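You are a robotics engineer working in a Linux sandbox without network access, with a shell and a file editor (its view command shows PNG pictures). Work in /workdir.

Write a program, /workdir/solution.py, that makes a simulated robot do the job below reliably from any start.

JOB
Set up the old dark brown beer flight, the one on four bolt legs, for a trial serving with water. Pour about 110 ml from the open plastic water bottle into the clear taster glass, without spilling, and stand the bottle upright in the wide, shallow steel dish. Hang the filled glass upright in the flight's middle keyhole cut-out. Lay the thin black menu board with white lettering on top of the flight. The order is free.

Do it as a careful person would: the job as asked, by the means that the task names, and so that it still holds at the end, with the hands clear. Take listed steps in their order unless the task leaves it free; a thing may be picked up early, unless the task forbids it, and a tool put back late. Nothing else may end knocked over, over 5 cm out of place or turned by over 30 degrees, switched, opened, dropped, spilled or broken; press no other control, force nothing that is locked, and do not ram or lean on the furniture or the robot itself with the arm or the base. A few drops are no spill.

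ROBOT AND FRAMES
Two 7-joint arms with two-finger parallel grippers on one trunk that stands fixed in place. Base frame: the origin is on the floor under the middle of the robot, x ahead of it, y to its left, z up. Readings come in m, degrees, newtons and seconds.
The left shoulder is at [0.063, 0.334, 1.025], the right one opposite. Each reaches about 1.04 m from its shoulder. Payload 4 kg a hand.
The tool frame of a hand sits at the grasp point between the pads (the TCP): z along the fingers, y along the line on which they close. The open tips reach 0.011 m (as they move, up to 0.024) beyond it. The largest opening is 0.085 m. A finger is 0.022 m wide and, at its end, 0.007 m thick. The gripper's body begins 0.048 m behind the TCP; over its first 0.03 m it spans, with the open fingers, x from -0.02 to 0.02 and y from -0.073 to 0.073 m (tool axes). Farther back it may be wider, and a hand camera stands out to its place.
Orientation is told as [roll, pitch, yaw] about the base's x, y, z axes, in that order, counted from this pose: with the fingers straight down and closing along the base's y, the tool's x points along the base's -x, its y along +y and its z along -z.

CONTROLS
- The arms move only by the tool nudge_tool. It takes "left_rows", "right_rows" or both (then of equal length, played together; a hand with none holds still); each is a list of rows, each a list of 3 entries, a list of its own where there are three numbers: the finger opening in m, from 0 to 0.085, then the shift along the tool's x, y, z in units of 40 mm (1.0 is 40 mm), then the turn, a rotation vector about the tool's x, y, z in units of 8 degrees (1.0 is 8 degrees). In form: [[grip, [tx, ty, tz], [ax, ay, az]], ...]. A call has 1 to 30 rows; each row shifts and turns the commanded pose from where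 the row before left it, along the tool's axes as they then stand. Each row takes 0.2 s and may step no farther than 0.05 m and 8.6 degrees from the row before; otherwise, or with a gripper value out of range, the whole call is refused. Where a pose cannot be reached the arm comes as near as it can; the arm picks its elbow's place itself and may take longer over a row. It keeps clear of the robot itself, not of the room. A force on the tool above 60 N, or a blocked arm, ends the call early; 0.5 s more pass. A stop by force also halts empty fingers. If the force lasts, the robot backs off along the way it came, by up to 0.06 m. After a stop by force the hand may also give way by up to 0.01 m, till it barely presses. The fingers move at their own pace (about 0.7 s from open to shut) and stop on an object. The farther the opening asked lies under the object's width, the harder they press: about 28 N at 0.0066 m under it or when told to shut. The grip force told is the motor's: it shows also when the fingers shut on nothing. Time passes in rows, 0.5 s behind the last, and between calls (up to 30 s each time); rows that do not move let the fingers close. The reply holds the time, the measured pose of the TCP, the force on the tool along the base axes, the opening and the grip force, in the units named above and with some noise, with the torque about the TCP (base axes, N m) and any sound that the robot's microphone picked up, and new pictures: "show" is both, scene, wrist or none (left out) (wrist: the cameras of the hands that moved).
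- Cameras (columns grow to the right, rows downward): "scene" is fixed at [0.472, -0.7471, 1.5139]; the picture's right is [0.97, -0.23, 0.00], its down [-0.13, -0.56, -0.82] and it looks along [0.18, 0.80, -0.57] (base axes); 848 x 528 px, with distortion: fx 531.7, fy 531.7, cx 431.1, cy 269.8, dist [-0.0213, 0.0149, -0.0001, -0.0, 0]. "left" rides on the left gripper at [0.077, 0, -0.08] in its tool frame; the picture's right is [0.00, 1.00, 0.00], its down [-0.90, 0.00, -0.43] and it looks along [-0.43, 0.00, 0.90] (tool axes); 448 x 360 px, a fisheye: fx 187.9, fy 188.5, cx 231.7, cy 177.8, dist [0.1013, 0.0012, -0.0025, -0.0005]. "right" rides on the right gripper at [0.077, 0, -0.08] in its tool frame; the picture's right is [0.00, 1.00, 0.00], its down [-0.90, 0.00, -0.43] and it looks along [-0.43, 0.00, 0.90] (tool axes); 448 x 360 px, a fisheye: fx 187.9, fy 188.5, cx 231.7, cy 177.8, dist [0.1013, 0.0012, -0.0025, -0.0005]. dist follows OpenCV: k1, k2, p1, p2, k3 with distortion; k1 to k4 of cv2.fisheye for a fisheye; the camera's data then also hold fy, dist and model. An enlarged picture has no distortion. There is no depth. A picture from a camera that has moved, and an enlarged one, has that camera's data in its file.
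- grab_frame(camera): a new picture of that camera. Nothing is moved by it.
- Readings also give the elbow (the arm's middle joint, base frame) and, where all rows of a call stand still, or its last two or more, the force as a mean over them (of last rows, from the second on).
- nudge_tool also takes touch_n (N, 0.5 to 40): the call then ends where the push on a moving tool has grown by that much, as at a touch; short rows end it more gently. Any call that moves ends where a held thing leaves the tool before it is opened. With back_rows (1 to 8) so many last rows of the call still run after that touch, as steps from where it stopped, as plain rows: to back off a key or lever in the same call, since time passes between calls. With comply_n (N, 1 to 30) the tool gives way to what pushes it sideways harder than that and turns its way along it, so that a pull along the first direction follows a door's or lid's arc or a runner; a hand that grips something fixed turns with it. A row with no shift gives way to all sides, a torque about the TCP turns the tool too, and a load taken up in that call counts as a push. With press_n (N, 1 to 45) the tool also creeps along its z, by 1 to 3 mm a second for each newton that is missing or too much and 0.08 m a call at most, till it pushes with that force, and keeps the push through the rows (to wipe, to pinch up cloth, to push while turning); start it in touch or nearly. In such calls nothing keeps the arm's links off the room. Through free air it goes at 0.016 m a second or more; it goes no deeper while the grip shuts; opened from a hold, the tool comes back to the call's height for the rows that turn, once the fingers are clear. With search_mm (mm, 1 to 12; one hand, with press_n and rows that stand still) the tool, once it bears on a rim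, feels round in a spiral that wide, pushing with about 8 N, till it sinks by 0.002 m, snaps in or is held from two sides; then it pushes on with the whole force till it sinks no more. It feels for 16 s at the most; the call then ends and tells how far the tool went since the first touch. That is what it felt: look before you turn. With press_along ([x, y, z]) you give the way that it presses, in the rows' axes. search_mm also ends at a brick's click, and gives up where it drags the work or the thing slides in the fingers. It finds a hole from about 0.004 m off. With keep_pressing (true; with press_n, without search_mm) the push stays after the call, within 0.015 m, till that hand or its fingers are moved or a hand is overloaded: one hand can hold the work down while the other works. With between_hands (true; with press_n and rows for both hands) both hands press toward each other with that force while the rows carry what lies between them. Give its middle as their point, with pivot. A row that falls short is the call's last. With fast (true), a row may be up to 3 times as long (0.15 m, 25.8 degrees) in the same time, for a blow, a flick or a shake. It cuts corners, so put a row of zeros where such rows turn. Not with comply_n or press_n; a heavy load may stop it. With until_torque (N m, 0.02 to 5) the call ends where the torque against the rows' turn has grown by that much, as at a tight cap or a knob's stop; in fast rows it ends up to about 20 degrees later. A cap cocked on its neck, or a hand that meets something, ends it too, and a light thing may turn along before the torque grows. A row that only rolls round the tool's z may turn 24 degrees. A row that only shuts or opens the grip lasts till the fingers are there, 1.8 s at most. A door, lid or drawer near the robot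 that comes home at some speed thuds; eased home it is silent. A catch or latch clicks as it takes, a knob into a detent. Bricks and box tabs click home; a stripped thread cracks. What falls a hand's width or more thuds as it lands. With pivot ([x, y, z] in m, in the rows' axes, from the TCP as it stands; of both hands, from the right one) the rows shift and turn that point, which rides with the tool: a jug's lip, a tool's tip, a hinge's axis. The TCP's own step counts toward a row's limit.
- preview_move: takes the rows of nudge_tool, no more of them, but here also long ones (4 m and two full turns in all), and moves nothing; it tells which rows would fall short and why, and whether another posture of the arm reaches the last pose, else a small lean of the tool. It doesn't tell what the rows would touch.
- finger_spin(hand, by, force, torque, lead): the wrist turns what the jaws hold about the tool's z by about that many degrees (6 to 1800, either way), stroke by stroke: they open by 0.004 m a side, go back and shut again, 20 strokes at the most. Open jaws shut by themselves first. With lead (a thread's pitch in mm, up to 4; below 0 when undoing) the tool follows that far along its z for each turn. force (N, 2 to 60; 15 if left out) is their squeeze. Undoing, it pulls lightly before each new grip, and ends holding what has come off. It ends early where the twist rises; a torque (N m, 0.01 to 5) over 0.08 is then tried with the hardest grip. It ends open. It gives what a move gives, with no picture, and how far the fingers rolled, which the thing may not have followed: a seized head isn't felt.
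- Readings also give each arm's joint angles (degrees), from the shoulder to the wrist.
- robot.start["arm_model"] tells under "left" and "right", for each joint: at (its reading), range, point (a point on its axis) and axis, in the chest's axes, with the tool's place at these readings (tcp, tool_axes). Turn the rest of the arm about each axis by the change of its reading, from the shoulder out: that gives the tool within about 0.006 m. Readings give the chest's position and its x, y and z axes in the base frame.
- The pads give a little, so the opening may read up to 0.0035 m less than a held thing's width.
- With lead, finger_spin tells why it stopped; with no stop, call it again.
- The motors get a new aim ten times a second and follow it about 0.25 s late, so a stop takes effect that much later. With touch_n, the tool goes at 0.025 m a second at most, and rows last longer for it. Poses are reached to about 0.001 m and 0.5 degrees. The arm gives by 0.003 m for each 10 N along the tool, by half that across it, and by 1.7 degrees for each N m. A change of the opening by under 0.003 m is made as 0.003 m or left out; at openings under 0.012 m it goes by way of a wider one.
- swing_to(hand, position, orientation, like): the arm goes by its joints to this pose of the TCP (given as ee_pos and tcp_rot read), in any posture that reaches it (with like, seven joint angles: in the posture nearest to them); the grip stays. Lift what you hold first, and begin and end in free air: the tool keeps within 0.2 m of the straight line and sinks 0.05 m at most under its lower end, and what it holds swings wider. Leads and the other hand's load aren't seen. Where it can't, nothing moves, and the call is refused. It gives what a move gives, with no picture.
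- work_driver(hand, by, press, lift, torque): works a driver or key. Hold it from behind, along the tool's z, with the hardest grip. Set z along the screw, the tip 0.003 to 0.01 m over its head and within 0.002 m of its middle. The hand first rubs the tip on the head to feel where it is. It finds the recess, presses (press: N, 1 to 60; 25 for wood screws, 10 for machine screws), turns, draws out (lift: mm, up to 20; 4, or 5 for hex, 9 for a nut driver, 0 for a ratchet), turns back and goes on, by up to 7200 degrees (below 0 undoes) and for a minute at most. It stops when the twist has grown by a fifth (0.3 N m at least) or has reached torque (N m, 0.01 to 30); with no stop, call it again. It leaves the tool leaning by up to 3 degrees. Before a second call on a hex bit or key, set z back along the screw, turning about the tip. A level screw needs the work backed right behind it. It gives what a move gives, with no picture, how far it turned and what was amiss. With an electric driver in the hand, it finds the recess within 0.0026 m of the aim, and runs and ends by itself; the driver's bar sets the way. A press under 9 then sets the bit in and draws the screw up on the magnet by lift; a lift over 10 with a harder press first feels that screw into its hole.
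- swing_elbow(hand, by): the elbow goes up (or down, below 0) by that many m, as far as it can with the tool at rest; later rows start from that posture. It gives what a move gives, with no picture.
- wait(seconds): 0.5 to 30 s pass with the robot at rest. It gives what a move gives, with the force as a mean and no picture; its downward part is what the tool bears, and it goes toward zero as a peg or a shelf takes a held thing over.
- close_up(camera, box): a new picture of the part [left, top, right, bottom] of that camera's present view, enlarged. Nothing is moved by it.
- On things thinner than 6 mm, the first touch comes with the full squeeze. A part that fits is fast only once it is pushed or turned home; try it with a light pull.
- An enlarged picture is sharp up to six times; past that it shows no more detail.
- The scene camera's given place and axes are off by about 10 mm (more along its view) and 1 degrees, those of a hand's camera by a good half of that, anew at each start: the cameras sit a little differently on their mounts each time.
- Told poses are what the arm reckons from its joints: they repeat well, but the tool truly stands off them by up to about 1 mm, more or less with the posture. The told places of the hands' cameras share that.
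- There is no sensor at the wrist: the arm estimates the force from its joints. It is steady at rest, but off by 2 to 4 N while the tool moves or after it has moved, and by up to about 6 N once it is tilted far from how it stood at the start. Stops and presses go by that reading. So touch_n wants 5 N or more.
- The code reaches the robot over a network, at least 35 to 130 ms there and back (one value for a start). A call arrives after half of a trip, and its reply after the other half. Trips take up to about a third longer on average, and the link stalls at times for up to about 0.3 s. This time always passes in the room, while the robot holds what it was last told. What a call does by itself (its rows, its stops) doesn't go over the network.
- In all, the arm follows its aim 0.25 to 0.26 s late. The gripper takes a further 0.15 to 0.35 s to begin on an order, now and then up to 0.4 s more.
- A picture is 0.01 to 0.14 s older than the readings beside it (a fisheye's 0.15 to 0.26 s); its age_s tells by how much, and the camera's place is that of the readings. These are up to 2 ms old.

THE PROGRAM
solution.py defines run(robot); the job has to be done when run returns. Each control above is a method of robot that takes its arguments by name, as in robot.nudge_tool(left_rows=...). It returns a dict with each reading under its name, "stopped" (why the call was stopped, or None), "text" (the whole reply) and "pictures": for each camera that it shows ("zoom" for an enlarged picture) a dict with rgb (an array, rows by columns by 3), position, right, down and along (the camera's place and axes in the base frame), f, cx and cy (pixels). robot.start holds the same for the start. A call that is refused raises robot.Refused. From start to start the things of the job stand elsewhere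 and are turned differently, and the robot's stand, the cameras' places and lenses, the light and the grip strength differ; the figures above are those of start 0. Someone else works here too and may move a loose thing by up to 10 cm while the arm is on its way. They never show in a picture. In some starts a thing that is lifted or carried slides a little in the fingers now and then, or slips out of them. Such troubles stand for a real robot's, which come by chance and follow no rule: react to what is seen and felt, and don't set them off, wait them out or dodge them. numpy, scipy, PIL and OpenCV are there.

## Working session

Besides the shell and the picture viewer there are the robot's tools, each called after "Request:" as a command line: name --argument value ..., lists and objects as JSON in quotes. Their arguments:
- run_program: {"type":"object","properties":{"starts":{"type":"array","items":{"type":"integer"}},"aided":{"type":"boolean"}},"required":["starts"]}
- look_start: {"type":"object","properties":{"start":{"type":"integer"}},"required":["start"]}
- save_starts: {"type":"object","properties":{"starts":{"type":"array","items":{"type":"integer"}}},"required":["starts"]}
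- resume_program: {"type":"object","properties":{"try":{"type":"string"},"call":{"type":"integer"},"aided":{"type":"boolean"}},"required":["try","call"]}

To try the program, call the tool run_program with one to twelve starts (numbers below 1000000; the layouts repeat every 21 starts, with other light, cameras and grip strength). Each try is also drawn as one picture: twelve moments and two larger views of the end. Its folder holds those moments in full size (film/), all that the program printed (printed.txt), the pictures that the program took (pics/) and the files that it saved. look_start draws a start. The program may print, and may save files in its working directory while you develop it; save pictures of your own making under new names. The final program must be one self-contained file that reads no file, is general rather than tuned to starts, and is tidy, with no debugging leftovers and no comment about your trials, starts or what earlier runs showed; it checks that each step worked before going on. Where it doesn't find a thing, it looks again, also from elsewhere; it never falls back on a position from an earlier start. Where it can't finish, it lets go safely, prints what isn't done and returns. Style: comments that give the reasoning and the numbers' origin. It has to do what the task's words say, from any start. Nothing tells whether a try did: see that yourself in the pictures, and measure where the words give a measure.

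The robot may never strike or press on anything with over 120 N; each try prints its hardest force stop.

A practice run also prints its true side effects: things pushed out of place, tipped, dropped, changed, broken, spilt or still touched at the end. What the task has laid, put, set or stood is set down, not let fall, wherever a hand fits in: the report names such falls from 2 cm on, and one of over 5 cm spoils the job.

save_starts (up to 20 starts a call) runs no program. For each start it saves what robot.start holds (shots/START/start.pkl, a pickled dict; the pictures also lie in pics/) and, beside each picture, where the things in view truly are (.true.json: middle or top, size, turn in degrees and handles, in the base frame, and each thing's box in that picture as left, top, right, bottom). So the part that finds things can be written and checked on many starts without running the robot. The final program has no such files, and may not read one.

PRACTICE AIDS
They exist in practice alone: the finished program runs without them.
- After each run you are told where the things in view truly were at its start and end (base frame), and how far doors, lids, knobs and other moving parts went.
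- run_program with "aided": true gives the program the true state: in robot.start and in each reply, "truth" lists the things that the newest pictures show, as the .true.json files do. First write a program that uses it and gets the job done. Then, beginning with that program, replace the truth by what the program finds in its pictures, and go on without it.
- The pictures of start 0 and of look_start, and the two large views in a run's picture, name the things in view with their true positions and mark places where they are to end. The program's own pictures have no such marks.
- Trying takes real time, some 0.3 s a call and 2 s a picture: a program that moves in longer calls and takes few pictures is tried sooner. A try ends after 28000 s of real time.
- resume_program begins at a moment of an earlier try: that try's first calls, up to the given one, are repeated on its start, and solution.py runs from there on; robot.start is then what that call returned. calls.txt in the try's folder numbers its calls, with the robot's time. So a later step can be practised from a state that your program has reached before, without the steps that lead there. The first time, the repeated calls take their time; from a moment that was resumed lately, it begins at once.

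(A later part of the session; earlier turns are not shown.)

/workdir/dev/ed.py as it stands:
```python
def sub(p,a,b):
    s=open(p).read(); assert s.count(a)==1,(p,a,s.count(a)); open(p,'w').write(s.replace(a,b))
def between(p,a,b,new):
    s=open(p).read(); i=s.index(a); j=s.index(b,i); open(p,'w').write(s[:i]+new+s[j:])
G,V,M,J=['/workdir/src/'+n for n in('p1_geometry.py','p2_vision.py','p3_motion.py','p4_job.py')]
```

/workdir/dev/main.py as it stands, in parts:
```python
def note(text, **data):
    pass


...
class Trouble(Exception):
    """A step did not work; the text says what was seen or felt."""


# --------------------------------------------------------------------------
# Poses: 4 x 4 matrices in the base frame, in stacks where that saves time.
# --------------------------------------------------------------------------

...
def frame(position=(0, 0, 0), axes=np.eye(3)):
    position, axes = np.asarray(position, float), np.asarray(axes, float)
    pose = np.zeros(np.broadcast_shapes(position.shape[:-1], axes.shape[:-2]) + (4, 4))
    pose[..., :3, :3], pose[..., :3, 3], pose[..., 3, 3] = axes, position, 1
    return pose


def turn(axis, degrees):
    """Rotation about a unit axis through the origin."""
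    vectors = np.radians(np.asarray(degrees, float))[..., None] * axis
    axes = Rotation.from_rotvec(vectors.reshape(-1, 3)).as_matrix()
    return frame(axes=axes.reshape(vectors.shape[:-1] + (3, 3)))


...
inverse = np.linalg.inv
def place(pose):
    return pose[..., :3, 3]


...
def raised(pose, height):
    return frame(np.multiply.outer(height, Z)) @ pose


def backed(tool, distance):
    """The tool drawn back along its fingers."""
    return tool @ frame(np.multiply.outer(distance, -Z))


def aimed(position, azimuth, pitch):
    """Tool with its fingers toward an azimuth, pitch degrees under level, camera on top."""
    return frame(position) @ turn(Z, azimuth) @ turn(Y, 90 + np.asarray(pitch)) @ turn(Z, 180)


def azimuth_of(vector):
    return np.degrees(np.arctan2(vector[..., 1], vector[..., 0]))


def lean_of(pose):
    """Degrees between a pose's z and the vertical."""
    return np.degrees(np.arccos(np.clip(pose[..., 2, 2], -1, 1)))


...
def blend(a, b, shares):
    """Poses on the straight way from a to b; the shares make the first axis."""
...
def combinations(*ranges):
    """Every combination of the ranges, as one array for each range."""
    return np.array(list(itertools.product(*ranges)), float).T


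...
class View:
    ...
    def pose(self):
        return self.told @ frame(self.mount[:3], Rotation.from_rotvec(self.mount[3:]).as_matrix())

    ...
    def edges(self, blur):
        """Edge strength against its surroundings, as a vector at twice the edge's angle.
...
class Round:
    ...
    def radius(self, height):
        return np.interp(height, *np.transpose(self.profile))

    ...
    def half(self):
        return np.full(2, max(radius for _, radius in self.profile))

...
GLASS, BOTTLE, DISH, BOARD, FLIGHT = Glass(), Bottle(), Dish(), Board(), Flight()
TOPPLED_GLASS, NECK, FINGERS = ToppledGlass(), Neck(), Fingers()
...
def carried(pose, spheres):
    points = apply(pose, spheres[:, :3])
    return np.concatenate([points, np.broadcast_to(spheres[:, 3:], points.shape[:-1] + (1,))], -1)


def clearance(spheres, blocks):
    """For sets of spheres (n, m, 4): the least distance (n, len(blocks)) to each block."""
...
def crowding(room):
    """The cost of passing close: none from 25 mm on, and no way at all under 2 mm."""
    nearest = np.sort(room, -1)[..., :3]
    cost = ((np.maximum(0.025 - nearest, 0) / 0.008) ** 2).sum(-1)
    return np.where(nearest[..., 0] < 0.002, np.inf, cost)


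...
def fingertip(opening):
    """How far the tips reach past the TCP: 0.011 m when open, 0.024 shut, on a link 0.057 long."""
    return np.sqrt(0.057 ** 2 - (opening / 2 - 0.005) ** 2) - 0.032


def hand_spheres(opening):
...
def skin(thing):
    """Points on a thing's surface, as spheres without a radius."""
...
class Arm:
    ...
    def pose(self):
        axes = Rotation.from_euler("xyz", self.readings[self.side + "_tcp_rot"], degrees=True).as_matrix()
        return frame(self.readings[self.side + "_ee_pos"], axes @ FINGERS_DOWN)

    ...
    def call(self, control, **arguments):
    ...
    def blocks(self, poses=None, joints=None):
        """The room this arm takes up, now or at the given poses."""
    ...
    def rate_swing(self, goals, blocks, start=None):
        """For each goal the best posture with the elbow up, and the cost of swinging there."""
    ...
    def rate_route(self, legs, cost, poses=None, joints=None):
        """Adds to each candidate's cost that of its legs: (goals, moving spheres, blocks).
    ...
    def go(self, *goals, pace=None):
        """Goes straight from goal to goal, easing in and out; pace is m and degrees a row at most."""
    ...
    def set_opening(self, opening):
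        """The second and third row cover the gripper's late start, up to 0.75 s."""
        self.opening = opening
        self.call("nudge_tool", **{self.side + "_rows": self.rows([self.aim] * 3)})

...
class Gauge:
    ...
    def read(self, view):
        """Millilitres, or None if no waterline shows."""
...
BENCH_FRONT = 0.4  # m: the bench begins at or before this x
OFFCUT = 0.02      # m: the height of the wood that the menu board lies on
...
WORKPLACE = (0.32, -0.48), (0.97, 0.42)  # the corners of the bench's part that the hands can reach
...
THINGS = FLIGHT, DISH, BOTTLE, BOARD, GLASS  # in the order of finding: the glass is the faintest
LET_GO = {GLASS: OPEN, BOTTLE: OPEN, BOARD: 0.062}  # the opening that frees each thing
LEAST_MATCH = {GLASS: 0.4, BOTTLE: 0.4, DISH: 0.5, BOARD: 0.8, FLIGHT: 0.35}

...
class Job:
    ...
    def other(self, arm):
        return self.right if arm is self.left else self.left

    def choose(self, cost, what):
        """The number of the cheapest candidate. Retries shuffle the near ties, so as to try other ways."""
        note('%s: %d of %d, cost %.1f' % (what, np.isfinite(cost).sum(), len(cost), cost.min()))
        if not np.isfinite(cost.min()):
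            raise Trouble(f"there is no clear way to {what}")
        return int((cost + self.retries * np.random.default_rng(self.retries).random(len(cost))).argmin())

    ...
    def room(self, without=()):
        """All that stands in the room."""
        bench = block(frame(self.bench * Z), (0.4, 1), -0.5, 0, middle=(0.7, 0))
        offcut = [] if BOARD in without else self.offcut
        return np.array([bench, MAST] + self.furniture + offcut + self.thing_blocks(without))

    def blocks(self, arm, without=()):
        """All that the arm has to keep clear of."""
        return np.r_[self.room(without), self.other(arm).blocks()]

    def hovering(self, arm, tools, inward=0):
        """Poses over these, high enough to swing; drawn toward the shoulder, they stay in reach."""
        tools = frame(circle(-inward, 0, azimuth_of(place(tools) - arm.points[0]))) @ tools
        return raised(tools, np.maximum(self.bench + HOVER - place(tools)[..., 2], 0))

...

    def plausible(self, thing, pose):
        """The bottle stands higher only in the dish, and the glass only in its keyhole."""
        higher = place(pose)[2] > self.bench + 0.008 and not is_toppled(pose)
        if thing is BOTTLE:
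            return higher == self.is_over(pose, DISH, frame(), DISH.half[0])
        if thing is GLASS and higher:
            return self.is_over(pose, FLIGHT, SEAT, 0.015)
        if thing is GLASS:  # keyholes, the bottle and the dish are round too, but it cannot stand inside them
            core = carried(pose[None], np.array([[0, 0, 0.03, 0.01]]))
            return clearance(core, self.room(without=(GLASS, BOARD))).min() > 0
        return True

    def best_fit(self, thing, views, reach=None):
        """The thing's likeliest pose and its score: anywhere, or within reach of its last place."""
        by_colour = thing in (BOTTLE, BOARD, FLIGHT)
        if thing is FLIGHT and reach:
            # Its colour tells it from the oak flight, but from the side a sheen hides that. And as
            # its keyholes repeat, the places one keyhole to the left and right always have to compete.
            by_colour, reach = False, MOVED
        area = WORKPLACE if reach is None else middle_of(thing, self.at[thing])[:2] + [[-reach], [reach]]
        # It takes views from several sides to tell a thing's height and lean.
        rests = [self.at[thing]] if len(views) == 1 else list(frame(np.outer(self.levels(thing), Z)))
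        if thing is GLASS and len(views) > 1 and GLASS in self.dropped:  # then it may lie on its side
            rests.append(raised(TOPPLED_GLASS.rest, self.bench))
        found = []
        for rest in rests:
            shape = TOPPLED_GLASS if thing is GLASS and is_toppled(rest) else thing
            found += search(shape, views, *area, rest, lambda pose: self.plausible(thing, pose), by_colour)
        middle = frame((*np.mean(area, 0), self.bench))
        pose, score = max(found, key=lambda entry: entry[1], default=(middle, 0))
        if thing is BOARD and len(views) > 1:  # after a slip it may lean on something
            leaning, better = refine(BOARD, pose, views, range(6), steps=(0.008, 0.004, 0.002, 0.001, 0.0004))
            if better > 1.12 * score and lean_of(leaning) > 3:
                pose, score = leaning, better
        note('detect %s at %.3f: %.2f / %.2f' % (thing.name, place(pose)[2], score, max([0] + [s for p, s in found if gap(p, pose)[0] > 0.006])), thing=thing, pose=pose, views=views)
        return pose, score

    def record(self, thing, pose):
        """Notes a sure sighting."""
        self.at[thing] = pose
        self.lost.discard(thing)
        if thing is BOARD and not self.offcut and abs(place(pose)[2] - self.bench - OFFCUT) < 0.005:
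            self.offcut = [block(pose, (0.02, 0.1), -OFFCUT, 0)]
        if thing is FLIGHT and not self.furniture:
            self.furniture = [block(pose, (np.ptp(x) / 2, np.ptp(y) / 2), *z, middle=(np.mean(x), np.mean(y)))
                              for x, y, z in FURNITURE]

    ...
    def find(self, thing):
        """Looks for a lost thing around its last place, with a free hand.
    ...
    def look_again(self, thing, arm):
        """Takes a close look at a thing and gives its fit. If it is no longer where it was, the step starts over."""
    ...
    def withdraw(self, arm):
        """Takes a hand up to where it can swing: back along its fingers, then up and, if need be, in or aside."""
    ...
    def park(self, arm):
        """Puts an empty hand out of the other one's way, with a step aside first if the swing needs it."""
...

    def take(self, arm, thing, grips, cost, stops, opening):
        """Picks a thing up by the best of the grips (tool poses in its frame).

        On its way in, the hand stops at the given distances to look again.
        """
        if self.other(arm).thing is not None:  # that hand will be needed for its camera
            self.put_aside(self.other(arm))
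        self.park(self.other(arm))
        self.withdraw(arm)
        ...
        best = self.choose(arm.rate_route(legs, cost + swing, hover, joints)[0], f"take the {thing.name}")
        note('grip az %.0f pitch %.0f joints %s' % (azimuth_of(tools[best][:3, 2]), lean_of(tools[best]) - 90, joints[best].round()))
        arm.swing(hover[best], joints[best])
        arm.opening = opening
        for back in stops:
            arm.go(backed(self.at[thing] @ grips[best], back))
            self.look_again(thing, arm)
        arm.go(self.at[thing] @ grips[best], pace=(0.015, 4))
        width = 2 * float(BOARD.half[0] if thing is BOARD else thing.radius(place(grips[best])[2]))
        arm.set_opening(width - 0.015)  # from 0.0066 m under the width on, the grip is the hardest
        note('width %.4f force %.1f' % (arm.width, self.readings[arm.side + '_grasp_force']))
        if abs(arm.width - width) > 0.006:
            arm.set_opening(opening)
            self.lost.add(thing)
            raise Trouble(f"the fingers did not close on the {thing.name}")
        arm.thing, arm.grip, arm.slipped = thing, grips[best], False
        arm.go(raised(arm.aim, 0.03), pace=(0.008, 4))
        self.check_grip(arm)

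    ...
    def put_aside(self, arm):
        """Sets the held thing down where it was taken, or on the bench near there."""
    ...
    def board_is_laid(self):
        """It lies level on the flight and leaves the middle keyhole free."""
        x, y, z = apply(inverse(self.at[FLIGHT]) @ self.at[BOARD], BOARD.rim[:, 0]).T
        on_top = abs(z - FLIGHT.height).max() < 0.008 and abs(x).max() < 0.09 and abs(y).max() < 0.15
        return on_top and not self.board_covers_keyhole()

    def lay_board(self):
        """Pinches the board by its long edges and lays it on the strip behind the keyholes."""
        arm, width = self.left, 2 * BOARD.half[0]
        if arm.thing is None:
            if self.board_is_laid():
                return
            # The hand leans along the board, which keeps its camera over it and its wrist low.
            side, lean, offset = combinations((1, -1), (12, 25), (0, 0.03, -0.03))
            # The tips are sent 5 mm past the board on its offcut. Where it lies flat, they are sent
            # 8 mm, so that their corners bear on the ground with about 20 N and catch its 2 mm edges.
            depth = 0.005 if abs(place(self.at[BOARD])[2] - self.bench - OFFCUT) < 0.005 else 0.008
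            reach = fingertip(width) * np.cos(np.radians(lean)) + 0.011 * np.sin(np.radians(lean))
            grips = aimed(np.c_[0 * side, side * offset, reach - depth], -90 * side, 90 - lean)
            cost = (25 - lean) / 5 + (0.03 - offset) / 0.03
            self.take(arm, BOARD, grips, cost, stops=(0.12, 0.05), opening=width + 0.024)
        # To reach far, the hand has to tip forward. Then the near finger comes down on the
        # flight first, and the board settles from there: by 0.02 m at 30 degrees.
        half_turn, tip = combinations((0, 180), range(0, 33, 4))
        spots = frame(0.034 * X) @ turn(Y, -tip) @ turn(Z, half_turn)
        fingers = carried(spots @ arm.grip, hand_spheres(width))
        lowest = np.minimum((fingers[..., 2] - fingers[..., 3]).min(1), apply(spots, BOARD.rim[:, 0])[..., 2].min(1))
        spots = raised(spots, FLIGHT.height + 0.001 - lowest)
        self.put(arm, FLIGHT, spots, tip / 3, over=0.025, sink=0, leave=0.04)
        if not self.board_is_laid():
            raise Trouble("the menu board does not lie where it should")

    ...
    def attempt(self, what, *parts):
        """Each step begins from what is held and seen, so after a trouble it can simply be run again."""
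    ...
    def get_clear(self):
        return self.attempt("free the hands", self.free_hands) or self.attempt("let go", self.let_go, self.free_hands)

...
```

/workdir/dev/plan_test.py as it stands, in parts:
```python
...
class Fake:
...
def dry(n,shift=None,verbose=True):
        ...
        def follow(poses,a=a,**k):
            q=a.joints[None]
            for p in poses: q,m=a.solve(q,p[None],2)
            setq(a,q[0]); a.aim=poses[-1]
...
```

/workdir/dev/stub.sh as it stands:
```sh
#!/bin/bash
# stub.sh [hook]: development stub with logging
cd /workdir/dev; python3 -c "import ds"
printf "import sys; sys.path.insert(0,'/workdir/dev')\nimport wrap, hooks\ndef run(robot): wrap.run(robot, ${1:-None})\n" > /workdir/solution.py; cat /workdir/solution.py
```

```bash
cd /workdir/dev; cat > e80.py <<'E'
from ed import *
sub(J,'''LET_GO = {''','''# How a dropped thing may also come to rest: the glass on its side, the board with an edge or an end on its offcut.
FALLEN = {GLASS: [TOPPLED_GLASS.rest],
          BOARD: [*frame(0.01 * Z) @ turn(Y, [-24, 24]), *frame(0.015 * Z) @ turn(X, [-9, 9])]}
LET_GO = {''')
sub(J,'''        offcut = [] if BOARD in without else self.offcut
''','''        offcut = [] if BOARD in without and self.is_on_offcut(self.at[BOARD]) else self.offcut
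''')
sub(J,'''    def plausible(self, thing, pose):''','''    def is_on_offcut(self, board):
        return (abs(place(board)[..., 2] - self.bench - OFFCUT) < 0.005) & (lean_of(board) < 5)

    def plausible(self, thing, pose):''')
sub(J,'''        if thing is GLASS and len(views) > 1 and GLASS in self.dropped:  # then it may lie on its side
            rests.append(raised(TOPPLED_GLASS.rest, self.bench))
''','''        if len(views) > 1 and thing in self.dropped:
            rests += [raised(rest, self.bench) for rest in FALLEN.get(thing, ())]
''')
sub(J,'''        if thing is BOARD and not self.offcut and abs(place(pose)[2] - self.bench - OFFCUT) < 0.005:''',
'''        if thing is BOARD and not self.offcut and self.is_on_offcut(pose):''')
between(J,'''    def take(self, arm''','''        width = 2 * float(''','''    def approach(self, arm, thing, grips, cost, stops, opening, goal):
        """Brings the hand to the best of the grips (tool poses in the thing's frame), and gives that one.

        On its way in, the hand stops at the given distances to look again. From the grip
        there has to be a clear way on to where the thing has the goal's pose.
        """
        if self.other(arm).thing is not None:  # that hand will be needed for its camera
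            self.put_aside(self.other(arm))
        self.park(self.other(arm))
        self.withdraw(arm)
        inward = np.repeat((0, 0.14), len(grips))
        grips, cost = np.r_[grips, grips], np.r_[cost, cost + 3]
        tools, hand = self.at[thing] @ grips, hand_spheres(opening)
        near = backed(tools, stops[0])
        hover = self.hovering(arm, near, inward)
        everything, others = self.blocks(arm), self.blocks(arm, without=(thing,))
        joints, swing = arm.rate_swing(hover, everything)
        legs = [(near, hand, everything), (backed(tools, 0.005), hand, others), (goal @ grips, hand, others)]
        best = self.choose(arm.rate_route(legs, cost + swing, hover, joints)[0], f"reach the {thing.name}")
        note('grip az %.0f pitch %.0f joints %s' % (azimuth_of(tools[best][:3, 2]), lean_of(tools[best]) - 90, joints[best].round()))
        arm.swing(hover[best], joints[best])
        arm.opening = opening
        for back in stops:
            arm.go(backed(self.at[thing] @ grips[best], back))
            self.look_again(thing, arm)
        arm.go(self.at[thing] @ grips[best], pace=(0.015, 4))
        return grips[best]

    def take(self, arm, thing, grips, cost, stops, opening):
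        """Picks a thing up by the best of the grips."""
        grip = self.approach(arm, thing, grips, cost, stops, opening, raised(self.at[thing], 0.1))
''')
sub(J,"thing.radius(place(grips[best])[2]))","thing.radius(place(grip)[2]))")
sub(J,"arm.thing, arm.grip, arm.slipped = thing, grips[best], False","arm.thing, arm.grip, arm.slipped = thing, grip, False")
between(J,'''    def lay_board(self):''','''        # To reach far, the hand has to tip''','''    def pinches(self, board):
        """Grips on the long edges of a board that lies at this pose, and their costs."""
        # The hand leans along the board, which keeps its camera over it and its wrist low.
        side, lean, offset = combinations((1, -1), (12, 25), (0, 0.03, -0.03))
        # The tips are sent 5 mm past the board on its offcut. Where it lies flat, they are sent
        # 8 mm, so that their corners bear on the ground with about 20 N and catch its 2 mm edges.
        depth = 0.005 if self.is_on_offcut(board) else 0.008
        reach = fingertip(2 * BOARD.half[0]) * np.cos(np.radians(lean)) + 0.011 * np.sin(np.radians(lean))
        grips = aimed(np.c_[0 * side, side * offset, reach - depth], -90 * side, 90 - lean)
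        return grips, (25 - lean) / 5 + (0.03 - offset) / 0.03

    def hemmed(self, boards):
        """For poses of the board at one height: how tight it is for the best pinch; infinite if none fits."""
        tools = backed(boards[:, None] @ self.pinches(boards[0])[0], 0.005)
        hands = carried(tools.reshape(-1, 4, 4), hand_spheres(PINCH_OPENING))
        return crowding(clearance(hands, self.room(without=(BOARD,)))).reshape(len(boards), -1).min(1)

    def slide_board(self):
        """Presses two fingertips on a fallen board's face, and slides it to where it lies flat and free."""
        arm, board, opening = self.left, self.at[BOARD], 0.06
        spot = np.r_[np.clip(-10 * board[2, :2], -1, 1) * (0.012, 0.045), BOARD.height]  # toward where it lies lowest
        x, y, twist = combinations(np.arange(-0.1, 0.101, 0.005), (0, -0.04, 0.04), range(-45, 46, 15))
        goals = frame(np.c_[x, y, 0 * x] + [*place(board)[:2], self.bench])
        goals = goals @ turn(Z, azimuth_of(board[:3, 1]) - 90 + twist)
        # Neither the board at its goal nor, on the way, the spot may meet anything but the bench.
        way = carried(blend(board, goals, np.linspace(0.2, 1, 9)), np.array([[*spot, 0.005]]))
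        moving = np.concatenate([carried(goals, skin(BOARD) + [0, 0, 0, 0.008]), *way], 1)
        free = clearance(moving, self.room(without=(BOARD,))[1:]).min(1) > 0
        cost = np.where(free, self.hemmed(goals) + 50 * np.hypot(x, y) + abs(twist) / 10, np.inf)
        goal = goals[self.choose(cost, "slide the menu board")]
        note('slide from %s lean %.0f to %s az %.0f' % (place(board).round(3), lean_of(board), place(goal).round(3), azimuth_of(goal[:3, 0])))
        azimuth, pitch = combinations((0, 180), (30, 45, 60))
        touches = aimed(spot, azimuth, pitch) @ frame((0.009, 0, -fingertip(opening)))  # with the tips' lower corners
        touch = self.approach(arm, BOARD, touches, (60 - pitch) / 15, (0.12, 0.05), opening, raised(goal, 0.005))
        shares = np.r_[np.zeros(6), np.linspace(0, 1, 24)]  # the still rows let the push build up
        stopped = arm.follow(blend(arm.aim, goal @ touch, shares), press_n=10, press_along=(-arm.aim[2, :3]).tolist())
        note('slid: %s at %s force %s' % (stopped, place(arm.pose @ inverse(touch)).round(4), self.readings['left_contact_force']))
        arm.aim = arm.pose  # the press has moved the commanded pose
        arm.go(backed(arm.aim, 0.03), pace=(0.015, 4))
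        self.at[BOARD] = goal
        self.lost.add(BOARD)
        self.find(BOARD)

    def lay_board(self):
        """Pinches the board by its long edges and lays it on the strip behind the keyholes."""
        arm, width = self.left, 2 * BOARD.half[0]
        if arm.thing is None:
            if self.board_is_laid():
                return
            if np.isinf(self.hemmed(self.at[BOARD][None])[0]):
                self.slide_board()
            self.take(arm, BOARD, *self.pinches(self.at[BOARD]), stops=(0.12, 0.05), opening=PINCH_OPENING)
''')
sub(J,"LEAST_MATCH = {","PINCH_OPENING = 0.074  # 12 mm beside each of the board's long edges\nLEAST_MATCH = {")
sub(J,'''        return (abs(place(board)[..., 2] - self.bench - OFFCUT) < 0.005) & (lean_of(board) < 5)''','''        return abs(place(board)[2] - self.bench - OFFCUT) < 0.005 and lean_of(board) < 5''')
E
python3 e80.py && python3 -c "import ds" && cat > l8.py <<'E'
# dry run: fallen boards
from plan_test import *
import plan_test
def case(n,dx,dy,z,R):
    def shift(job):
        job.off0=job.at[BOARD].copy()
    out=[]
    orig=Job.lay_board
    def lay(job):
        job.dropped.add(BOARD); job.at[BOARD]=job.off0@frame((dx,dy,z-OFFCUT))@R
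        job.find=lambda th: job.lost.discard(th)
        job.hang_glass=job.pour=job.stand_bottle=lambda:None
        orig(job); raise Trouble('fine')
    Job.lay_board=lay
    try: res,out,t,job=dry(n,shift)
    finally: Job.lay_board=orig
    print(n,(dx,dy,z),res,'%.0fs'%t,' | '.join(o for o in out if o.startswith(('slide','grip','reach'))),flush=True)
for n in map(int,sys.argv[1:]):
    case(n,.043,0,.01,turn(Y,24)); case(n,-.043,0,.01,turn(Y,-24)); case(n,.05,0,0,np.eye(4)); case(n,.13,0,0,np.eye(4)); case(n,.16,0,0,turn(Z,20))
    case(n,.03,0,.015,turn(Z,25)@turn(X,9)); case(n,-.03,0,.015,turn(Z,25)@turn(X,-9))
E
python3 l8.py 1 3
```

```text
1 (0.043, 0, 0.01) FAIL fine 3s slide the menu board: 26 of 861, cost 16.4 | slide from [0.643 0.23  0.87 ] lean 24 to [0.693 0.27  0.86 ] az 15 | reach the menu board: 4 of 12, cost 12.8 | grip az 0 pitch 84 joints [ 10.  16.  -0.  65.   1.  93. -10.] | reach the menu board: 1 of 24, cost 21.9 | grip az -75 pitch 78 joints [ -7.  22.  -0.  58. -12.  99.  80.]
1 (-0.043, 0, 0.01) FAIL the left arm stopped: short 1s slide the menu board: 108 of 861, cost 10.4 | slide from [0.557 0.23  0.87 ] lean 24 to [0.502 0.27  0.86 ] az 0 | reach the menu board: 2 of 12, cost 25.7 | grip az 180 pitch 84 joints [ 11.  11.   1.  72.  -1. 103. 170.]
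1 (0.05, 0, 0) FAIL fine 2s slide the menu board: 28 of 861, cost 16.6 | slide from [0.65 0.23 0.86] lean 0 to [0.69 0.27 0.86] az 15 | reach the menu board: 4 of 12, cost 6.9 | grip az 0 pitch 60 joints [ 15.  10.  -0.  80.   8.  61. -17.] | reach the menu board: 1 of 24, cost 22.3 | grip az -75 pitch 78 joints [ -7.  21.  -0.  58. -12.  98.  80.]
1 (0.13, 0, 0) FAIL fine 3s slide the menu board: 28 of 861, cost 16.6 | slide from [0.73 0.23 0.86] lean 0 to [0.69 0.27 0.86] az 15 | reach the menu board: 4 of 12, cost 8.6 | grip az 0 pitch 60 joints [ 12.  21.  -0.  65.   7.  64. -14.] | reach the menu board: 1 of 24, cost 22.3 | grip az -75 pitch 78 joints [ -7.  21.  -0.  58. -12.  98.  80.]
1 (0.16, 0, 0) FAIL there is no clear way to reach the menu board 1s slide the menu board: 28 of 861, cost 16.5 | slide from [0.76 0.23 0.86] lean 0 to [0.685 0.27  0.86 ] az 20 | reach the menu board: 0 of 12, cost inf
1 (0.03, 0, 0.015) FAIL fine 2s reach the menu board: 4 of 24, cost 7.5 | grip az -65 pitch 74 joints [ -4.  29.  -0.  47. -15.  98.  66.]
1 (-0.03, 0, 0.015) FAIL fine 2s reach the menu board: 7 of 24, cost 10.3 | grip az -65 pitch 56 joints [-13.  16.  -0.  75. -33.  83.  80.]
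3 (0.043, 0, 0.01) FAIL fine 3s slide the menu board: 26 of 861, cost 16.4 | slide from [0.593 0.18  0.87 ] lean 24 to [0.643 0.22  0.86 ] az 15 | reach the menu board: 4 of 12, cost 9.9 | grip az 0 pitch 84 joints [ 16.  33.  -0.  38.   2. 103. -16.] | reach the menu board: 2 of 24, cost 20.9 | grip az -75 pitch 78 joints [ -1.  38.  -0.  30. -12. 109.  71.]
3 (-0.043, 0, 0.01) FAIL the left arm stopped: short 1s slide the menu board: 220 of 861, cost 9.7 | slide from [0.507 0.18  0.87 ] lean 24 to [0.452 0.18  0.86 ] az 0 | reach the menu board: 2 of 12, cost 10.5 | grip az 180 pitch 84 joints [ 18.  27.   0.  48.  -2. 110. 162.]
3 (0.05, 0, 0) FAIL fine 3s slide the menu board: 28 of 861, cost 16.6 | slide from [0.6  0.18 0.86] lean 0 to [0.64 0.22 0.86] az 15 | reach the menu board: 4 of 12, cost 7.0 | grip az 0 pitch 60 joints [ 25.   6.  -0.  85.  14.  62. -28.] | reach the menu board: 2 of 24, cost 20.8 | grip az -75 pitch 78 joints [ -1.  38.  -0.  31. -12. 108.  72.]
3 (0.13, 0, 0) FAIL fine 3s slide the menu board: 28 of 861, cost 16.6 | slide from [0.68 0.18 0.86] lean 0 to [0.64 0.22 0.86] az 15 | reach the menu board: 4 of 12, cost 8.5 | grip az 0 pitch 60 joints [ 20.  16.  -0.  72.  11.  64. -23.] | reach the menu board: 2 of 24, cost 20.8 | grip az -75 pitch 78 joints [ -1.  38.  -0.  31. -12. 108.  72.]
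3 (0.16, 0, 0) FAIL there is no clear way to reach the menu board 1s slide the menu board: 28 of 861, cost 16.5 | slide from [0.71 0.18 0.86] lean 0 to [0.635 0.22  0.86 ] az 20 | reach the menu board: 0 of 12, cost inf
3 (0.03, 0, 0.015) FAIL fine 2s reach the menu board: 5 of 24, cost 7.4 | grip az -65 pitch 74 joints [  2.  21.  -0.  60. -14.  91.  62.]
3 (-0.03, 0, 0.015) FAIL fine 2s reach the menu board: 7 of 24, cost 10.3 | grip az -65 pitch 56 joints [ -7.   8.  -0.  85. -33.  78.  76.]
```

Request:
save_starts --starts '[127]'

```text
shots/127: start.pkl, pics/000_scene.true.json, pics/000_right.true.json, pics/000_left.true.json
```

```bash
cd /workdir/dev; grep -n "class Trouble" -A3 ../src/*.py ../src/head.txt; cat > e81.py <<'E'
from ed import *
sub(G,'''    """A step did not work; the text says what was seen or felt."""
''','''    """A step did not work; the text says what was seen or felt."""


class Blocked(Trouble):
    """None of the moves that were considered is clear."""
''')
sub(J,'''raise Trouble(f"there is no clear way to {what}")''','''raise Blocked(f"there is no clear way to {what}")''')
between(J,'''    def hemmed(self''','''        # To reach far, the hand has to tip''','''    def free_place(self, board, spot):
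        """Where to slide a fallen board by a spot on its face, so that it lies flat with room for a pinch."""
        x, y, twist = combinations(np.linspace(-0.09, 0.09, 19), np.linspace(-0.12, 0.12, 7), range(-45, 46, 15))
        goals = frame(np.c_[x, y, 0 * x] + [*place(board)[:2], self.bench])
        goals = goals @ turn(Z, azimuth_of(board[:3, 1]) - 90 + twist)
        others = self.room(without=(BOARD,))[1:]  # all but the bench
        hands = np.stack([carried(goals @ grip, hand_spheres(PINCH_OPENING)) for grip in self.pinches(goals[0])[0]])
        cost = np.min([crowding(clearance(hand, others)) for hand in hands], 0) + 30 * np.hypot(x, y) + abs(twist) / 10
        # Neither the board at its goal nor the spot on its way may meet anything.
        way = carried(blend(board, goals, np.linspace(0.2, 1, 9)), np.array([[*spot, 0.005]]))
        moving = np.concatenate([carried(goals, skin(BOARD) + [0, 0, 0, 0.006]), *way], 1)
        within = (place(goals)[:, 0] > BENCH_FRONT + 0.04) & (place(goals)[:, 1] < WORKPLACE[1][1] - 0.1)
        cost[(clearance(moving, others).min(1) < 0) | ~within] = np.inf
        return goals[self.choose(cost, "slide the menu board")]

    def slide_board(self):
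        """Presses two fingertips on a fallen board's face, toward where it lies lowest, and slides it free."""
        arm, board, opening = self.left, self.at[BOARD], 0.06
        spot = np.r_[np.clip(-10 * board[2, :2], -1, 1) * (0.012, 0.045), BOARD.height]
        goal = self.free_place(board, spot)
        note('slide from %s lean %.0f to %s az %.0f' % (place(board).round(3), lean_of(board), place(goal).round(3), azimuth_of(goal[:3, 0])))
        azimuth, pitch = combinations((0, 180), (30, 45, 60, 80))
        touches = aimed(spot, azimuth, pitch) @ frame((0.009, 0, -fingertip(opening)))  # with the tips' lower corners
        cost = abs(lean_of(board @ touches) - 150) / 15  # best 60 degrees under level
        touch = self.approach(arm, BOARD, touches, cost, (0.12, 0.05), opening, raised(goal, 0.005))
        shares = np.r_[np.zeros(6), np.linspace(0, 1, 24)]  # the still rows let the push build up
        stopped = arm.follow(blend(arm.aim, goal @ touch, shares), press_n=10, press_along=(-arm.aim[2, :3]).tolist())
        note('slid: %s at %s force %s' % (stopped, place(arm.pose @ inverse(touch)).round(4), self.readings['left_contact_force']))
        self.at[BOARD], arm.aim = goal, arm.pose  # the push has moved the commanded pose
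        self.lost.add(BOARD)
        arm.go(backed(arm.aim, 0.03), pace=(0.015, 4))

    def lay_board(self):
        """Pinches the board by its long edges and lays it on the strip behind the keyholes."""
        arm, width = self.left, 2 * BOARD.half[0]
        if arm.thing is None:
            if self.board_is_laid():
                return
            try:
                self.take(arm, BOARD, *self.pinches(self.at[BOARD]), stops=(0.12, 0.05), opening=PINCH_OPENING)
            except Blocked:
                if BOARD in self.dropped and not self.is_on_offcut(self.at[BOARD]):
                    self.slide_board()
                raise
''')
E
python3 e81.py && python3 -c "import ds" && python3 - <<'E'
s=open('/workdir/dev/l8.py').read()
s=s.replace("orig(job); raise Trouble('fine')","""try: orig(job)
        except Blocked: orig(job)
        raise Trouble('fine')""").replace("case(n,.16,0,0,turn(Z,20))","case(n,.14,0,0,turn(Z,10))")
open('/workdir/dev/l8.py','w').write(s)
E
python3 l8.py 1 3 8 | sed 's/the menu board//g; s/joints[^|]*//g'
```

```text
../src/p1_geometry.py:10:class Trouble(Exception):
../src/p1_geometry.py-11-    """A step did not work; the text says what was seen or felt."""
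../src/p1_geometry.py-12-
../src/p1_geometry.py-13-
1 (0.043, 0, 0.01) FAIL fine 3s reach : 0 of 24, cost inf | slide : 51 of 931, cost 3.6 | slide from [0.643 0.23  0.87 ] lean 24 to [0.653 0.11  0.86 ] az 0 | reach : 2 of 16, cost 14.4 | grip az 0 pitch 84 | reach : 6 of 24, cost 12.4 | grip az -90 pitch 65 
1 (-0.043, 0, 0.01) FAIL fine 3s reach : 0 of 24, cost inf | slide : 88 of 931, cost 2.2 | slide from [0.557 0.23  0.87 ] lean 24 to [0.497 0.27  0.86 ] az 0 | reach : 5 of 16, cost 16.1 | grip az 0 pitch 76 | reach : 22 of 24, cost 7.2 | grip az -90 pitch 65 
1 (0.05, 0, 0) FAIL fine 3s reach : 0 of 24, cost inf | slide : 54 of 931, cost 3.7 | slide from [0.65 0.23 0.86] lean 0 to [0.66 0.11 0.86] az 0 | reach : 4 of 16, cost 8.1 | grip az 0 pitch 60 | reach : 5 of 24, cost 12.5 | grip az -90 pitch 65 
1 (0.13, 0, 0) FAIL fine 3s reach : 0 of 24, cost inf | slide : 54 of 931, cost 4.3 | slide from [0.73 0.23 0.86] lean 0 to [0.66 0.11 0.86] az 0 | reach : 2 of 16, cost 8.6 | grip az 0 pitch 60 | reach : 5 of 24, cost 12.5 | grip az -90 pitch 65 
1 (0.14, 0, 0) FAIL there is no clear way to reach  1s reach : 0 of 24, cost inf | slide : 46 of 931, cost 4.5 | slide from [0.74 0.23 0.86] lean 0 to [0.7  0.31 0.86] az 10 | reach : 0 of 16, cost inf | reach : 0 of 24, cost inf | slide : 46 of 931, cost 4.5 | slide from [0.74 0.23 0.86] lean 0 to [0.7  0.31 0.86] az 10 | reach : 0 of 16, cost inf
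1 (0.03, 0, 0.015) FAIL fine 2s reach : 4 of 24, cost 7.5 | grip az -65 pitch 74 
1 (-0.03, 0, 0.015) FAIL fine 2s reach : 7 of 24, cost 10.3 | grip az -65 pitch 56 
3 (0.043, 0, 0.01) FAIL fine 3s reach : 0 of 24, cost inf | slide : 64 of 931, cost 3.6 | slide from [0.593 0.18  0.87 ] lean 24 to [0.603 0.3   0.86 ] az 0 | reach : 6 of 16, cost 12.8 | grip az 0 pitch 84 | reach : 5 of 24, cost 12.4 | grip az 90 pitch 65 
3 (-0.043, 0, 0.01) FAIL fine 2s reach : 0 of 24, cost inf | slide : 121 of 931, cost 1.8 | slide from [0.507 0.18  0.87 ] lean 24 to [0.447 0.18  0.86 ] az 0 | reach : 6 of 16, cost 5.6 | grip az 0 pitch 56 | reach : 23 of 24, cost 7.5 | grip az -90 pitch 65 
3 (0.05, 0, 0) FAIL fine 2s reach : 0 of 24, cost inf | slide : 69 of 931, cost 3.6 | slide from [0.6  0.18 0.86] lean 0 to [0.61 0.3  0.86] az 0 | reach : 6 of 16, cost 8.0 | grip az 0 pitch 60 | reach : 4 of 24, cost 12.4 | grip az 90 pitch 65 
3 (0.13, 0, 0) FAIL fine 2s reach : 0 of 24, cost inf | slide : 72 of 931, cost 3.7 | slide from [0.68 0.18 0.86] lean 0 to [0.65 0.3  0.86] az 0 | reach : 4 of 16, cost 8.7 | grip az 0 pitch 60 | reach : 1 of 24, cost 17.8 | grip az 90 pitch 78 
3 (0.14, 0, 0) FAIL there is no clear way to reach  2s reach : 0 of 24, cost inf | slide : 67 of 931, cost 3.8 | slide from [0.69 0.18 0.86] lean 0 to [0.65 0.3  0.86] az 10 | reach : 0 of 16, cost inf | reach : 0 of 24, cost inf | slide : 67 of 931, cost 3.8 | slide from [0.69 0.18 0.86] lean 0 to [0.65 0.3  0.86] az 10 | reach : 0 of 16, cost inf
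3 (0.03, 0, 0.015) FAIL fine 1s reach : 5 of 24, cost 7.4 | grip az -65 pitch 74 
3 (-0.03, 0, 0.015) FAIL fine 1s reach : 7 of 24, cost 10.3 | grip az -65 pitch 56 
8 (0.043, 0, 0.01) FAIL fine 2s reach : 0 of 24, cost inf | slide : 51 of 931, cost 3.6 | slide from [0.643 0.23  0.87 ] lean 24 to [0.653 0.11  0.86 ] az 0 | reach : 2 of 16, cost 14.4 | grip az 0 pitch 84 | reach : 6 of 24, cost 12.4 | grip az -90 pitch 65 
8 (-0.043, 0, 0.01) FAIL fine 2s reach : 0 of 24, cost inf | slide : 150 of 931, cost 1.8 | slide from [0.557 0.23  0.87 ] lean 24 to [0.497 0.23  0.86 ] az 0 | reach : 6 of 16, cost 11.0 | grip az 0 pitch 76 | reach : 24 of 24, cost 7.2 | grip az -90 pitch 65 
8 (0.05, 0, 0) FAIL fine 2s reach : 0 of 24, cost inf | slide : 54 of 931, cost 3.7 | slide from [0.65 0.23 0.86] lean 0 to [0.66 0.11 0.86] az 0 | reach : 4 of 16, cost 6.9 | grip az 0 pitch 60 | reach : 5 of 24, cost 12.5 | grip az -90 pitch 65 
8 (0.13, 0, 0) FAIL fine 2s reach : 0 of 24, cost inf | slide : 54 of 931, cost 4.3 | slide from [0.73 0.23 0.86] lean 0 to [0.66 0.11 0.86] az 0 | reach : 2 of 16, cost 8.6 | grip az 0 pitch 60 | reach : 5 of 24, cost 12.5 | grip az -90 pitch 65 
8 (0.14, 0, 0) FAIL there is no clear way to reach  1s reach : 0 of 24, cost inf | slide : 46 of 931, cost 4.5 | slide from [0.74 0.23 0.86] lean 0 to [0.7  0.31 0.86] az 10 | reach : 0 of 16, cost inf | reach : 0 of 24, cost inf | slide : 46 of 931, cost 4.5 | slide from [0.74 0.23 0.86] lean 0 to [0.7  0.31 0.86] az 10 | reach : 0 of 16, cost inf
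8 (0.03, 0, 0.015) FAIL fine 2s reach : 4 of 24, cost 7.5 | grip az -65 pitch 74 
8 (-0.03, 0, 0.015) FAIL fine 2s reach : 7 of 24, cost 10.3 | grip az -65 pitch 56 
```

```bash
cd /workdir/dev; cat > e82.py <<'E'
from ed import *
sub(J,'''        """Presses two fingertips on a fallen board's face, toward where it lies lowest, and slides it free."""
        arm, board, opening = self.left, self.at[BOARD], 0.06
        spot = np.r_[np.clip(-10 * board[2, :2], -1, 1) * (0.012, 0.045), BOARD.height]
''','''        """Presses two fingertips on a fallen board's face and slides it free."""
        arm, board, opening = self.left, self.at[BOARD], 0.06
        # They press toward its low side, or the near one if it leans less than 6 degrees.
        spot = np.r_[np.clip(-(10 * Z + X) @ board[:3, :2], -1, 1) * (0.014, 0.045), BOARD.height]
''')
E
python3 e82.py; cat >> hooks.py <<'E'
def drop_board(job,count=4):
    """lets the board go beside its offcut, again and again; the program has to pick it up each time"""
    rng=np.random.default_rng(int(abs(job.readings['right_joint angles'][0]*1000))+SEED)
    job.attempt('look',job.survey); off=job.at[BOARD].copy(); op=job.put
    class Dropped(Exception): pass
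    def put(arm,*a,**k):
        kind=rng.random()
        dx=rng.uniform(.022,.045) if kind<.45 else -rng.uniform(.022,.045) if kind<.7 else rng.uniform(.05,.14)
        h=rng.uniform(.02,.09) if abs(dx)<.05 else .125; tw=rng.normal(0,10); roll=rng.normal(0,10)
        now=arm.aim@inverse(arm.grip); base=off if now[:3,0]@off[:3,0]>0 else off@turn(Z,180)
        goal=frame(off[:3,0]*dx+h*Z)@base@turn(Z,tw)@turn(Y,roll)
        up=lambda p: raised(p,max(place(off)[2]+.125-place(p)[2],0))
        arm.go(up(now)@arm.grip,up(goal)@arm.grip,goal@arm.grip)
        arm.set_opening(.066); arm.slipped=True; arm.call('wait',seconds=1); arm.call('grab_frame',camera='scene')
        t={t['name']:t for t in job.readings.get('truth') or []}
        main.note('HOOK dropped at dx %.3f h %.2f twist %.0f roll %.0f: %s'%(dx,h,tw,roll,[(t[n]['centre'],t[n]['yaw'],t[n]['tilt']) for n in('menu board','cherry offcut') if n in t]))
        raise Dropped
    job.put=put
    for _ in range(count):
        try: job.attempt('lay',job.recover,job.lay_board); main.note('HOOK ended without a pick'); break
        except Dropped: pass
    else:
        job.put=op; main.note('HOOK final %s'%job.attempt('lay',job.recover,job.lay_board))
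    job.get_clear()
SEED=0
E
./stub.sh hooks.drop_board; python3 l8.py 1 | sed 's/the menu board//g; s/joints[^|]*//g' | sed -n 3,5p; cat lg.sh
```

```text
import sys; sys.path.insert(0,'/workdir/dev')
import wrap, hooks
def run(robot): wrap.run(robot, hooks.drop_board)
1 (0.05, 0, 0) FAIL fine 3s reach : 0 of 24, cost inf | slide : 54 of 931, cost 3.7 | slide from [0.65 0.23 0.86] lean 0 to [0.66 0.11 0.86] az 0 | reach : 4 of 16, cost 9.6 | grip az 0 pitch 80 | reach : 5 of 24, cost 12.5 | grip az -90 pitch 65 
1 (0.13, 0, 0) FAIL fine 3s reach : 0 of 24, cost inf | slide : 54 of 931, cost 4.3 | slide from [0.73 0.23 0.86] lean 0 to [0.66 0.11 0.86] az 0 | reach : 2 of 16, cost 14.7 | grip az 0 pitch 60 | reach : 5 of 24, cost 12.6 | grip az -90 pitch 65 
1 (0.14, 0, 0) FAIL fine 2s reach : 0 of 24, cost inf | slide : 46 of 931, cost 4.5 | slide from [0.74 0.23 0.86] lean 0 to [0.7  0.31 0.86] az 10 | reach : 4 of 16, cost 9.0 | grip az 10 pitch 60 | reach : 1 of 24, cost 22.3 | grip az 100 pitch 78 
#!/bin/bash
# short log of a run
for d in "$@"; do echo "== $d"; grep -v -E "gauge|^c[0-9]+ [0-9.]+ t |watch the|park the|swing (left|right)|grip check|STOPPED nudge_tool: stopped in row [0-9]+ \((left|right) hand\): the force on the tool changed by as much" /workdir/runs/$d/log.txt | sed -E 's/ pos \[[^]]*\]//; s/joints \[.*//; s/ +/ /g' | cut -c1-170; grep -E "^c[0-9]+ [0-9.]+ t " /workdir/runs/$d/log.txt | awk '$10>0{printf "%s/%s ", $6+0,$10}'; echo; done
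```

Request:
run_program --starts '[1,3,8]' --aided true

```text
start 1: the program ran to its end; ended at 283 s after 125 calls; force stops 0; side effects: menu slate was dropped, not set down; menu board was let fall 14 cm into its place; picture: runs/037_start1/film.png
truly, at the start (base frame, m): water bottle middle [0.832, -0.077, 0.966], turned -2.0 degrees; taster glass middle [0.492, 0.097, 0.913], turned -136.0 degrees; steel parts dish middle [0.552, -0.25, 0.881], turned -5.0 degrees; old beer flight second keyhole top [0.802, 0.15, 0.906], turned -90.0 degrees; menu board middle [0.6, 0.23, 0.881], turned -90.0 degrees; old beer flight middle [0.833, 0.15, 0.959], turned -90.0 degrees; cherry offcut middle [0.6, 0.23, 0.87], turned -90.0 degrees; lid middle [0.55, -0.38, 0.866], turned -90.0 degrees
truly, at the end (base frame, m): water bottle middle [0.832, -0.077, 0.966], turned -2.0 degrees; taster glass middle [0.492, 0.097, 0.913], turned -136.0 degrees; steel parts dish middle [0.552, -0.25, 0.881], turned -5.0 degrees; old beer flight second keyhole top [0.802, 0.15, 0.906], turned -90.0 degrees; menu board middle [0.754, 0.224, 0.861], turned -61.0 degrees; old beer flight middle [0.833, 0.15, 0.959], turned -90.0 degrees; cherry offcut middle [0.6, 0.23, 0.87], turned -90.0 degrees; lid middle [0.55, -0.38, 0.866], turned -90.0 degrees; work light button middle [0.71, 0.468, 1.153], slid to -0.0 (shut 0.0, open 0.002)
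truly, parts that move: work light button slides from 0 (shut) to 2 (open) mm: -0 at the start, -0 to -0 on the way, -0 at the end; second toolbox latch turns from 0 (shut) to 80 (open) degrees: -0 at the start, -0 to -0 on the way, -0 at the end; first toolbox latch turns from 0 (shut) to 80 (open) degrees: -0 at the start, -0 to -0 on the way, -0 at the end; top tool drawer slides from 0 (shut) to 360 (open) mm: 0 at the start, 0 to 0 on the way, 0 at the end; middle tool drawer slides from 0 (shut) to 360 (open) mm: 0 at the start, 0 to 0 on the way, 0 at the end
Trouble while trying to lay: there is no clear way to reach the menu board.
Trouble while trying to lay: there is no clear way to reach the menu board.
Trouble while trying to lay: there is no clear way to reach the menu board.
Trouble while trying to lay: there is no clear way to reach the menu board.
Trouble while trying to lay: there is no clear way to reach the menu board.
Trouble while trying to lay: there is no clear way to reach the menu board.
Trouble while trying to lay: there is no clear way to reach the menu board.
Trouble while trying to lay: there is no clear way to reach the menu board.
Trouble while trying to lay: there is no clear way to reach the menu board.
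Trouble while trying to lay: there is no clear way to reach the menu board.
Trouble while trying to lay: there is no clear way to reach the menu board.
Trouble while trying to lay: there is no clear way to reach the menu board.

start 3: the program ran to its end; ended at 744 s after 344 calls; force stops 0; side effects: menu slate was dropped, not set down; menu board was let fall 7 cm into its place; picture: runs/037_start3/film.png
truly, at the start (base frame, m): water bottle middle [0.693, -0.116, 0.966], turned 135.0 degrees; taster glass middle [0.562, -0.024, 0.913], turned 34.0 degrees; steel parts dish middle [0.466, -0.237, 0.881], turned 27.0 degrees; old beer flight second keyhole top [0.752, 0.1, 0.906], turned -90.0 degrees; menu board middle [0.55, 0.18, 0.881], turned -90.0 degrees; old beer flight middle [0.783, 0.1, 0.959], turned -90.0 degrees; cherry offcut middle [0.55, 0.18, 0.87], turned -90.0 degrees; work light button middle [0.66, 0.418, 1.153], slid to -0.0 (shut 0.0, open 0.002)
truly, at the end (base frame, m): water bottle middle [0.693, -0.116, 0.966], turned 135.0 degrees; taster glass middle [0.562, -0.024, 0.913], turned 34.0 degrees; steel parts dish middle [0.466, -0.237, 0.881], turned 27.0 degrees; old beer flight second keyhole top [0.752, 0.1, 0.906], turned -90.0 degrees; menu board middle [0.51, 0.182, 0.871], turned -90.0 degrees; old beer flight middle [0.783, 0.1, 0.959], turned -90.0 degrees; cherry offcut middle [0.552, 0.18, 0.87], turned -90.0 degrees; lid middle [0.5, -0.43, 0.866], turned -90.0 degrees; grimy carriage bolt middle [0.727, 0.235, 0.917], turned -90.0 degrees; small-headed carriage bolt middle [0.725, -0.033, 0.917], turned -90.0 degrees; oak flight board middle [0.78, -0.4, 0.975], turned -90.0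 degrees
truly, parts that move: work light button slides from 0 (shut) to 2 (open) mm: -0 at the start, -0 to -0 on the way, -0 at the end; first toolbox latch turns from 0 (shut) to 80 (open) degrees: -0 at the start, -0 to -0 on the way, -0 at the end; second toolbox latch turns from 0 (shut) to 80 (open) degrees: -0 at the start, -0 to -0 on the way, -0 at the end; top tool drawer slides from 0 (shut) to 360 (open) mm: 0 at the start, 0 to 0 on the way, 0 at the end; middle tool drawer slides from 0 (shut) to 360 (open) mm: 0 at the start, 0 to 0 on the way, 0 at the end
Trouble while trying to lay: there is no clear way to reach the menu board.
Trouble while trying to lay: there is no clear way to reach the menu board.
Trouble while trying to lay: there is no clear way to reach the menu board.
Trouble while trying to lay: there is no clear way to reach the menu board.
Trouble while trying to lay: there is no clear way to reach the menu board.
Trouble while trying to lay: there is no clear way to reach the menu board.
Trouble while trying to lay: there is no clear way to reach the menu board.
Trouble while trying to lay: there is no clear way to reach the menu board.
Trouble while trying to lay: there is no clear way to reach the menu board.
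Trouble while trying to lay: there is no clear way to reach the menu board.
Trouble while trying to lay: there is no clear way to reach the menu board.
Trouble while trying to lay: there is no clear way to reach the menu board.
Trouble while trying to lay: there is no clear way to reach the menu board.

start 8: the program ran to its end; ended at 999 s after 473 calls; force stops 0; side effects: menu slate was dropped, not set down; menu board was let fall 6 cm into its place; picture: runs/037_start8/film.png
truly, at the start (base frame, m): water bottle middle [0.802, -0.058, 0.966], turned 57.0 degrees; taster glass middle [0.523, 0.046, 0.913], turned 142.0 degrees; steel parts dish middle [0.611, -0.124, 0.881], turned 20.0 degrees; old beer flight second keyhole top [0.802, 0.15, 0.906], turned -90.0 degrees; menu board middle [0.6, 0.23, 0.881], turned -90.0 degrees; old beer flight middle [0.833, 0.15, 0.959], turned -90.0 degrees; cherry offcut middle [0.6, 0.23, 0.87], turned -90.0 degrees; lid middle [0.55, -0.38, 0.866], turned -90.0 degrees
truly, at the end (base frame, m): water bottle middle [0.802, -0.058, 0.966], turned 57.0 degrees; taster glass middle [0.523, 0.046, 0.913], turned 142.0 degrees; steel parts dish middle [0.611, -0.124, 0.881], turned 20.0 degrees; old beer flight second keyhole top [0.802, 0.15, 0.906], turned -90.0 degrees; menu board middle [0.566, 0.227, 0.871], turned -90.0 degrees; old beer flight middle [0.833, 0.15, 0.959], turned -90.0 degrees; cherry offcut middle [0.607, 0.23, 0.87], turned -90.0 degrees; lid middle [0.55, -0.38, 0.866], turned -90.0 degrees; grimy carriage bolt middle [0.777, 0.284, 0.917], turned -90.0 degrees
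truly, parts that move: first toolbox latch turns from 0 (shut) to 80 (open) degrees: -0 at the start, -0 to -0 on the way, -0 at the end; second toolbox latch turns from 0 (shut) to 80 (open) degrees: -0 at the start, -0 to -0 on the way, -0 at the end; top tool drawer slides from 0 (shut) to 360 (open) mm: 0 at the start, 0 to 0 on the way, 0 at the end; middle tool drawer slides from 0 (shut) to 360 (open) mm: 0 at the start, 0 to 0 on the way, 0 at the end; work light button slides from 0 (shut) to 2 (open) mm: -0 at the start, -0 to -0 on the way, -0 at the end
Trouble while trying to lay: there is no clear way to reach the menu board.
Trouble while trying to lay: there is no clear way to reach the menu board.
Trouble while trying to lay: there is no clear way to reach the menu board.
Trouble while trying to lay: there is no clear way to reach the menu board.
Trouble while trying to lay: the left arm stopped: stopped in row 4 (left hand): the held thing left the tool; the commanded pose is now the measured one.
Trouble while trying to lay: there is no clear way to reach the menu board.
Trouble while trying to lay: there is no clear way to reach the menu board.
Trouble while trying to lay: there is no clear way to reach the menu board.
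Trouble while trying to lay: there is no clear way to reach the menu board.
Trouble while trying to lay: there is no clear way to reach the menu board.
Trouble while trying to lay: there is no clear way to reach the menu board.
Trouble while trying to lay: there is no clear way to reach the menu board.
Trouble while trying to lay: there is no clear way to reach the menu board.
Trouble while trying to lay: there is no clear way to reach the menu board.
Trouble while trying to lay: there is no clear way to reach the menu board.
Trouble while trying to lay: there is no clear way to reach the menu board.
Trouble while trying to lay: there is no clear way to reach the menu board.
```

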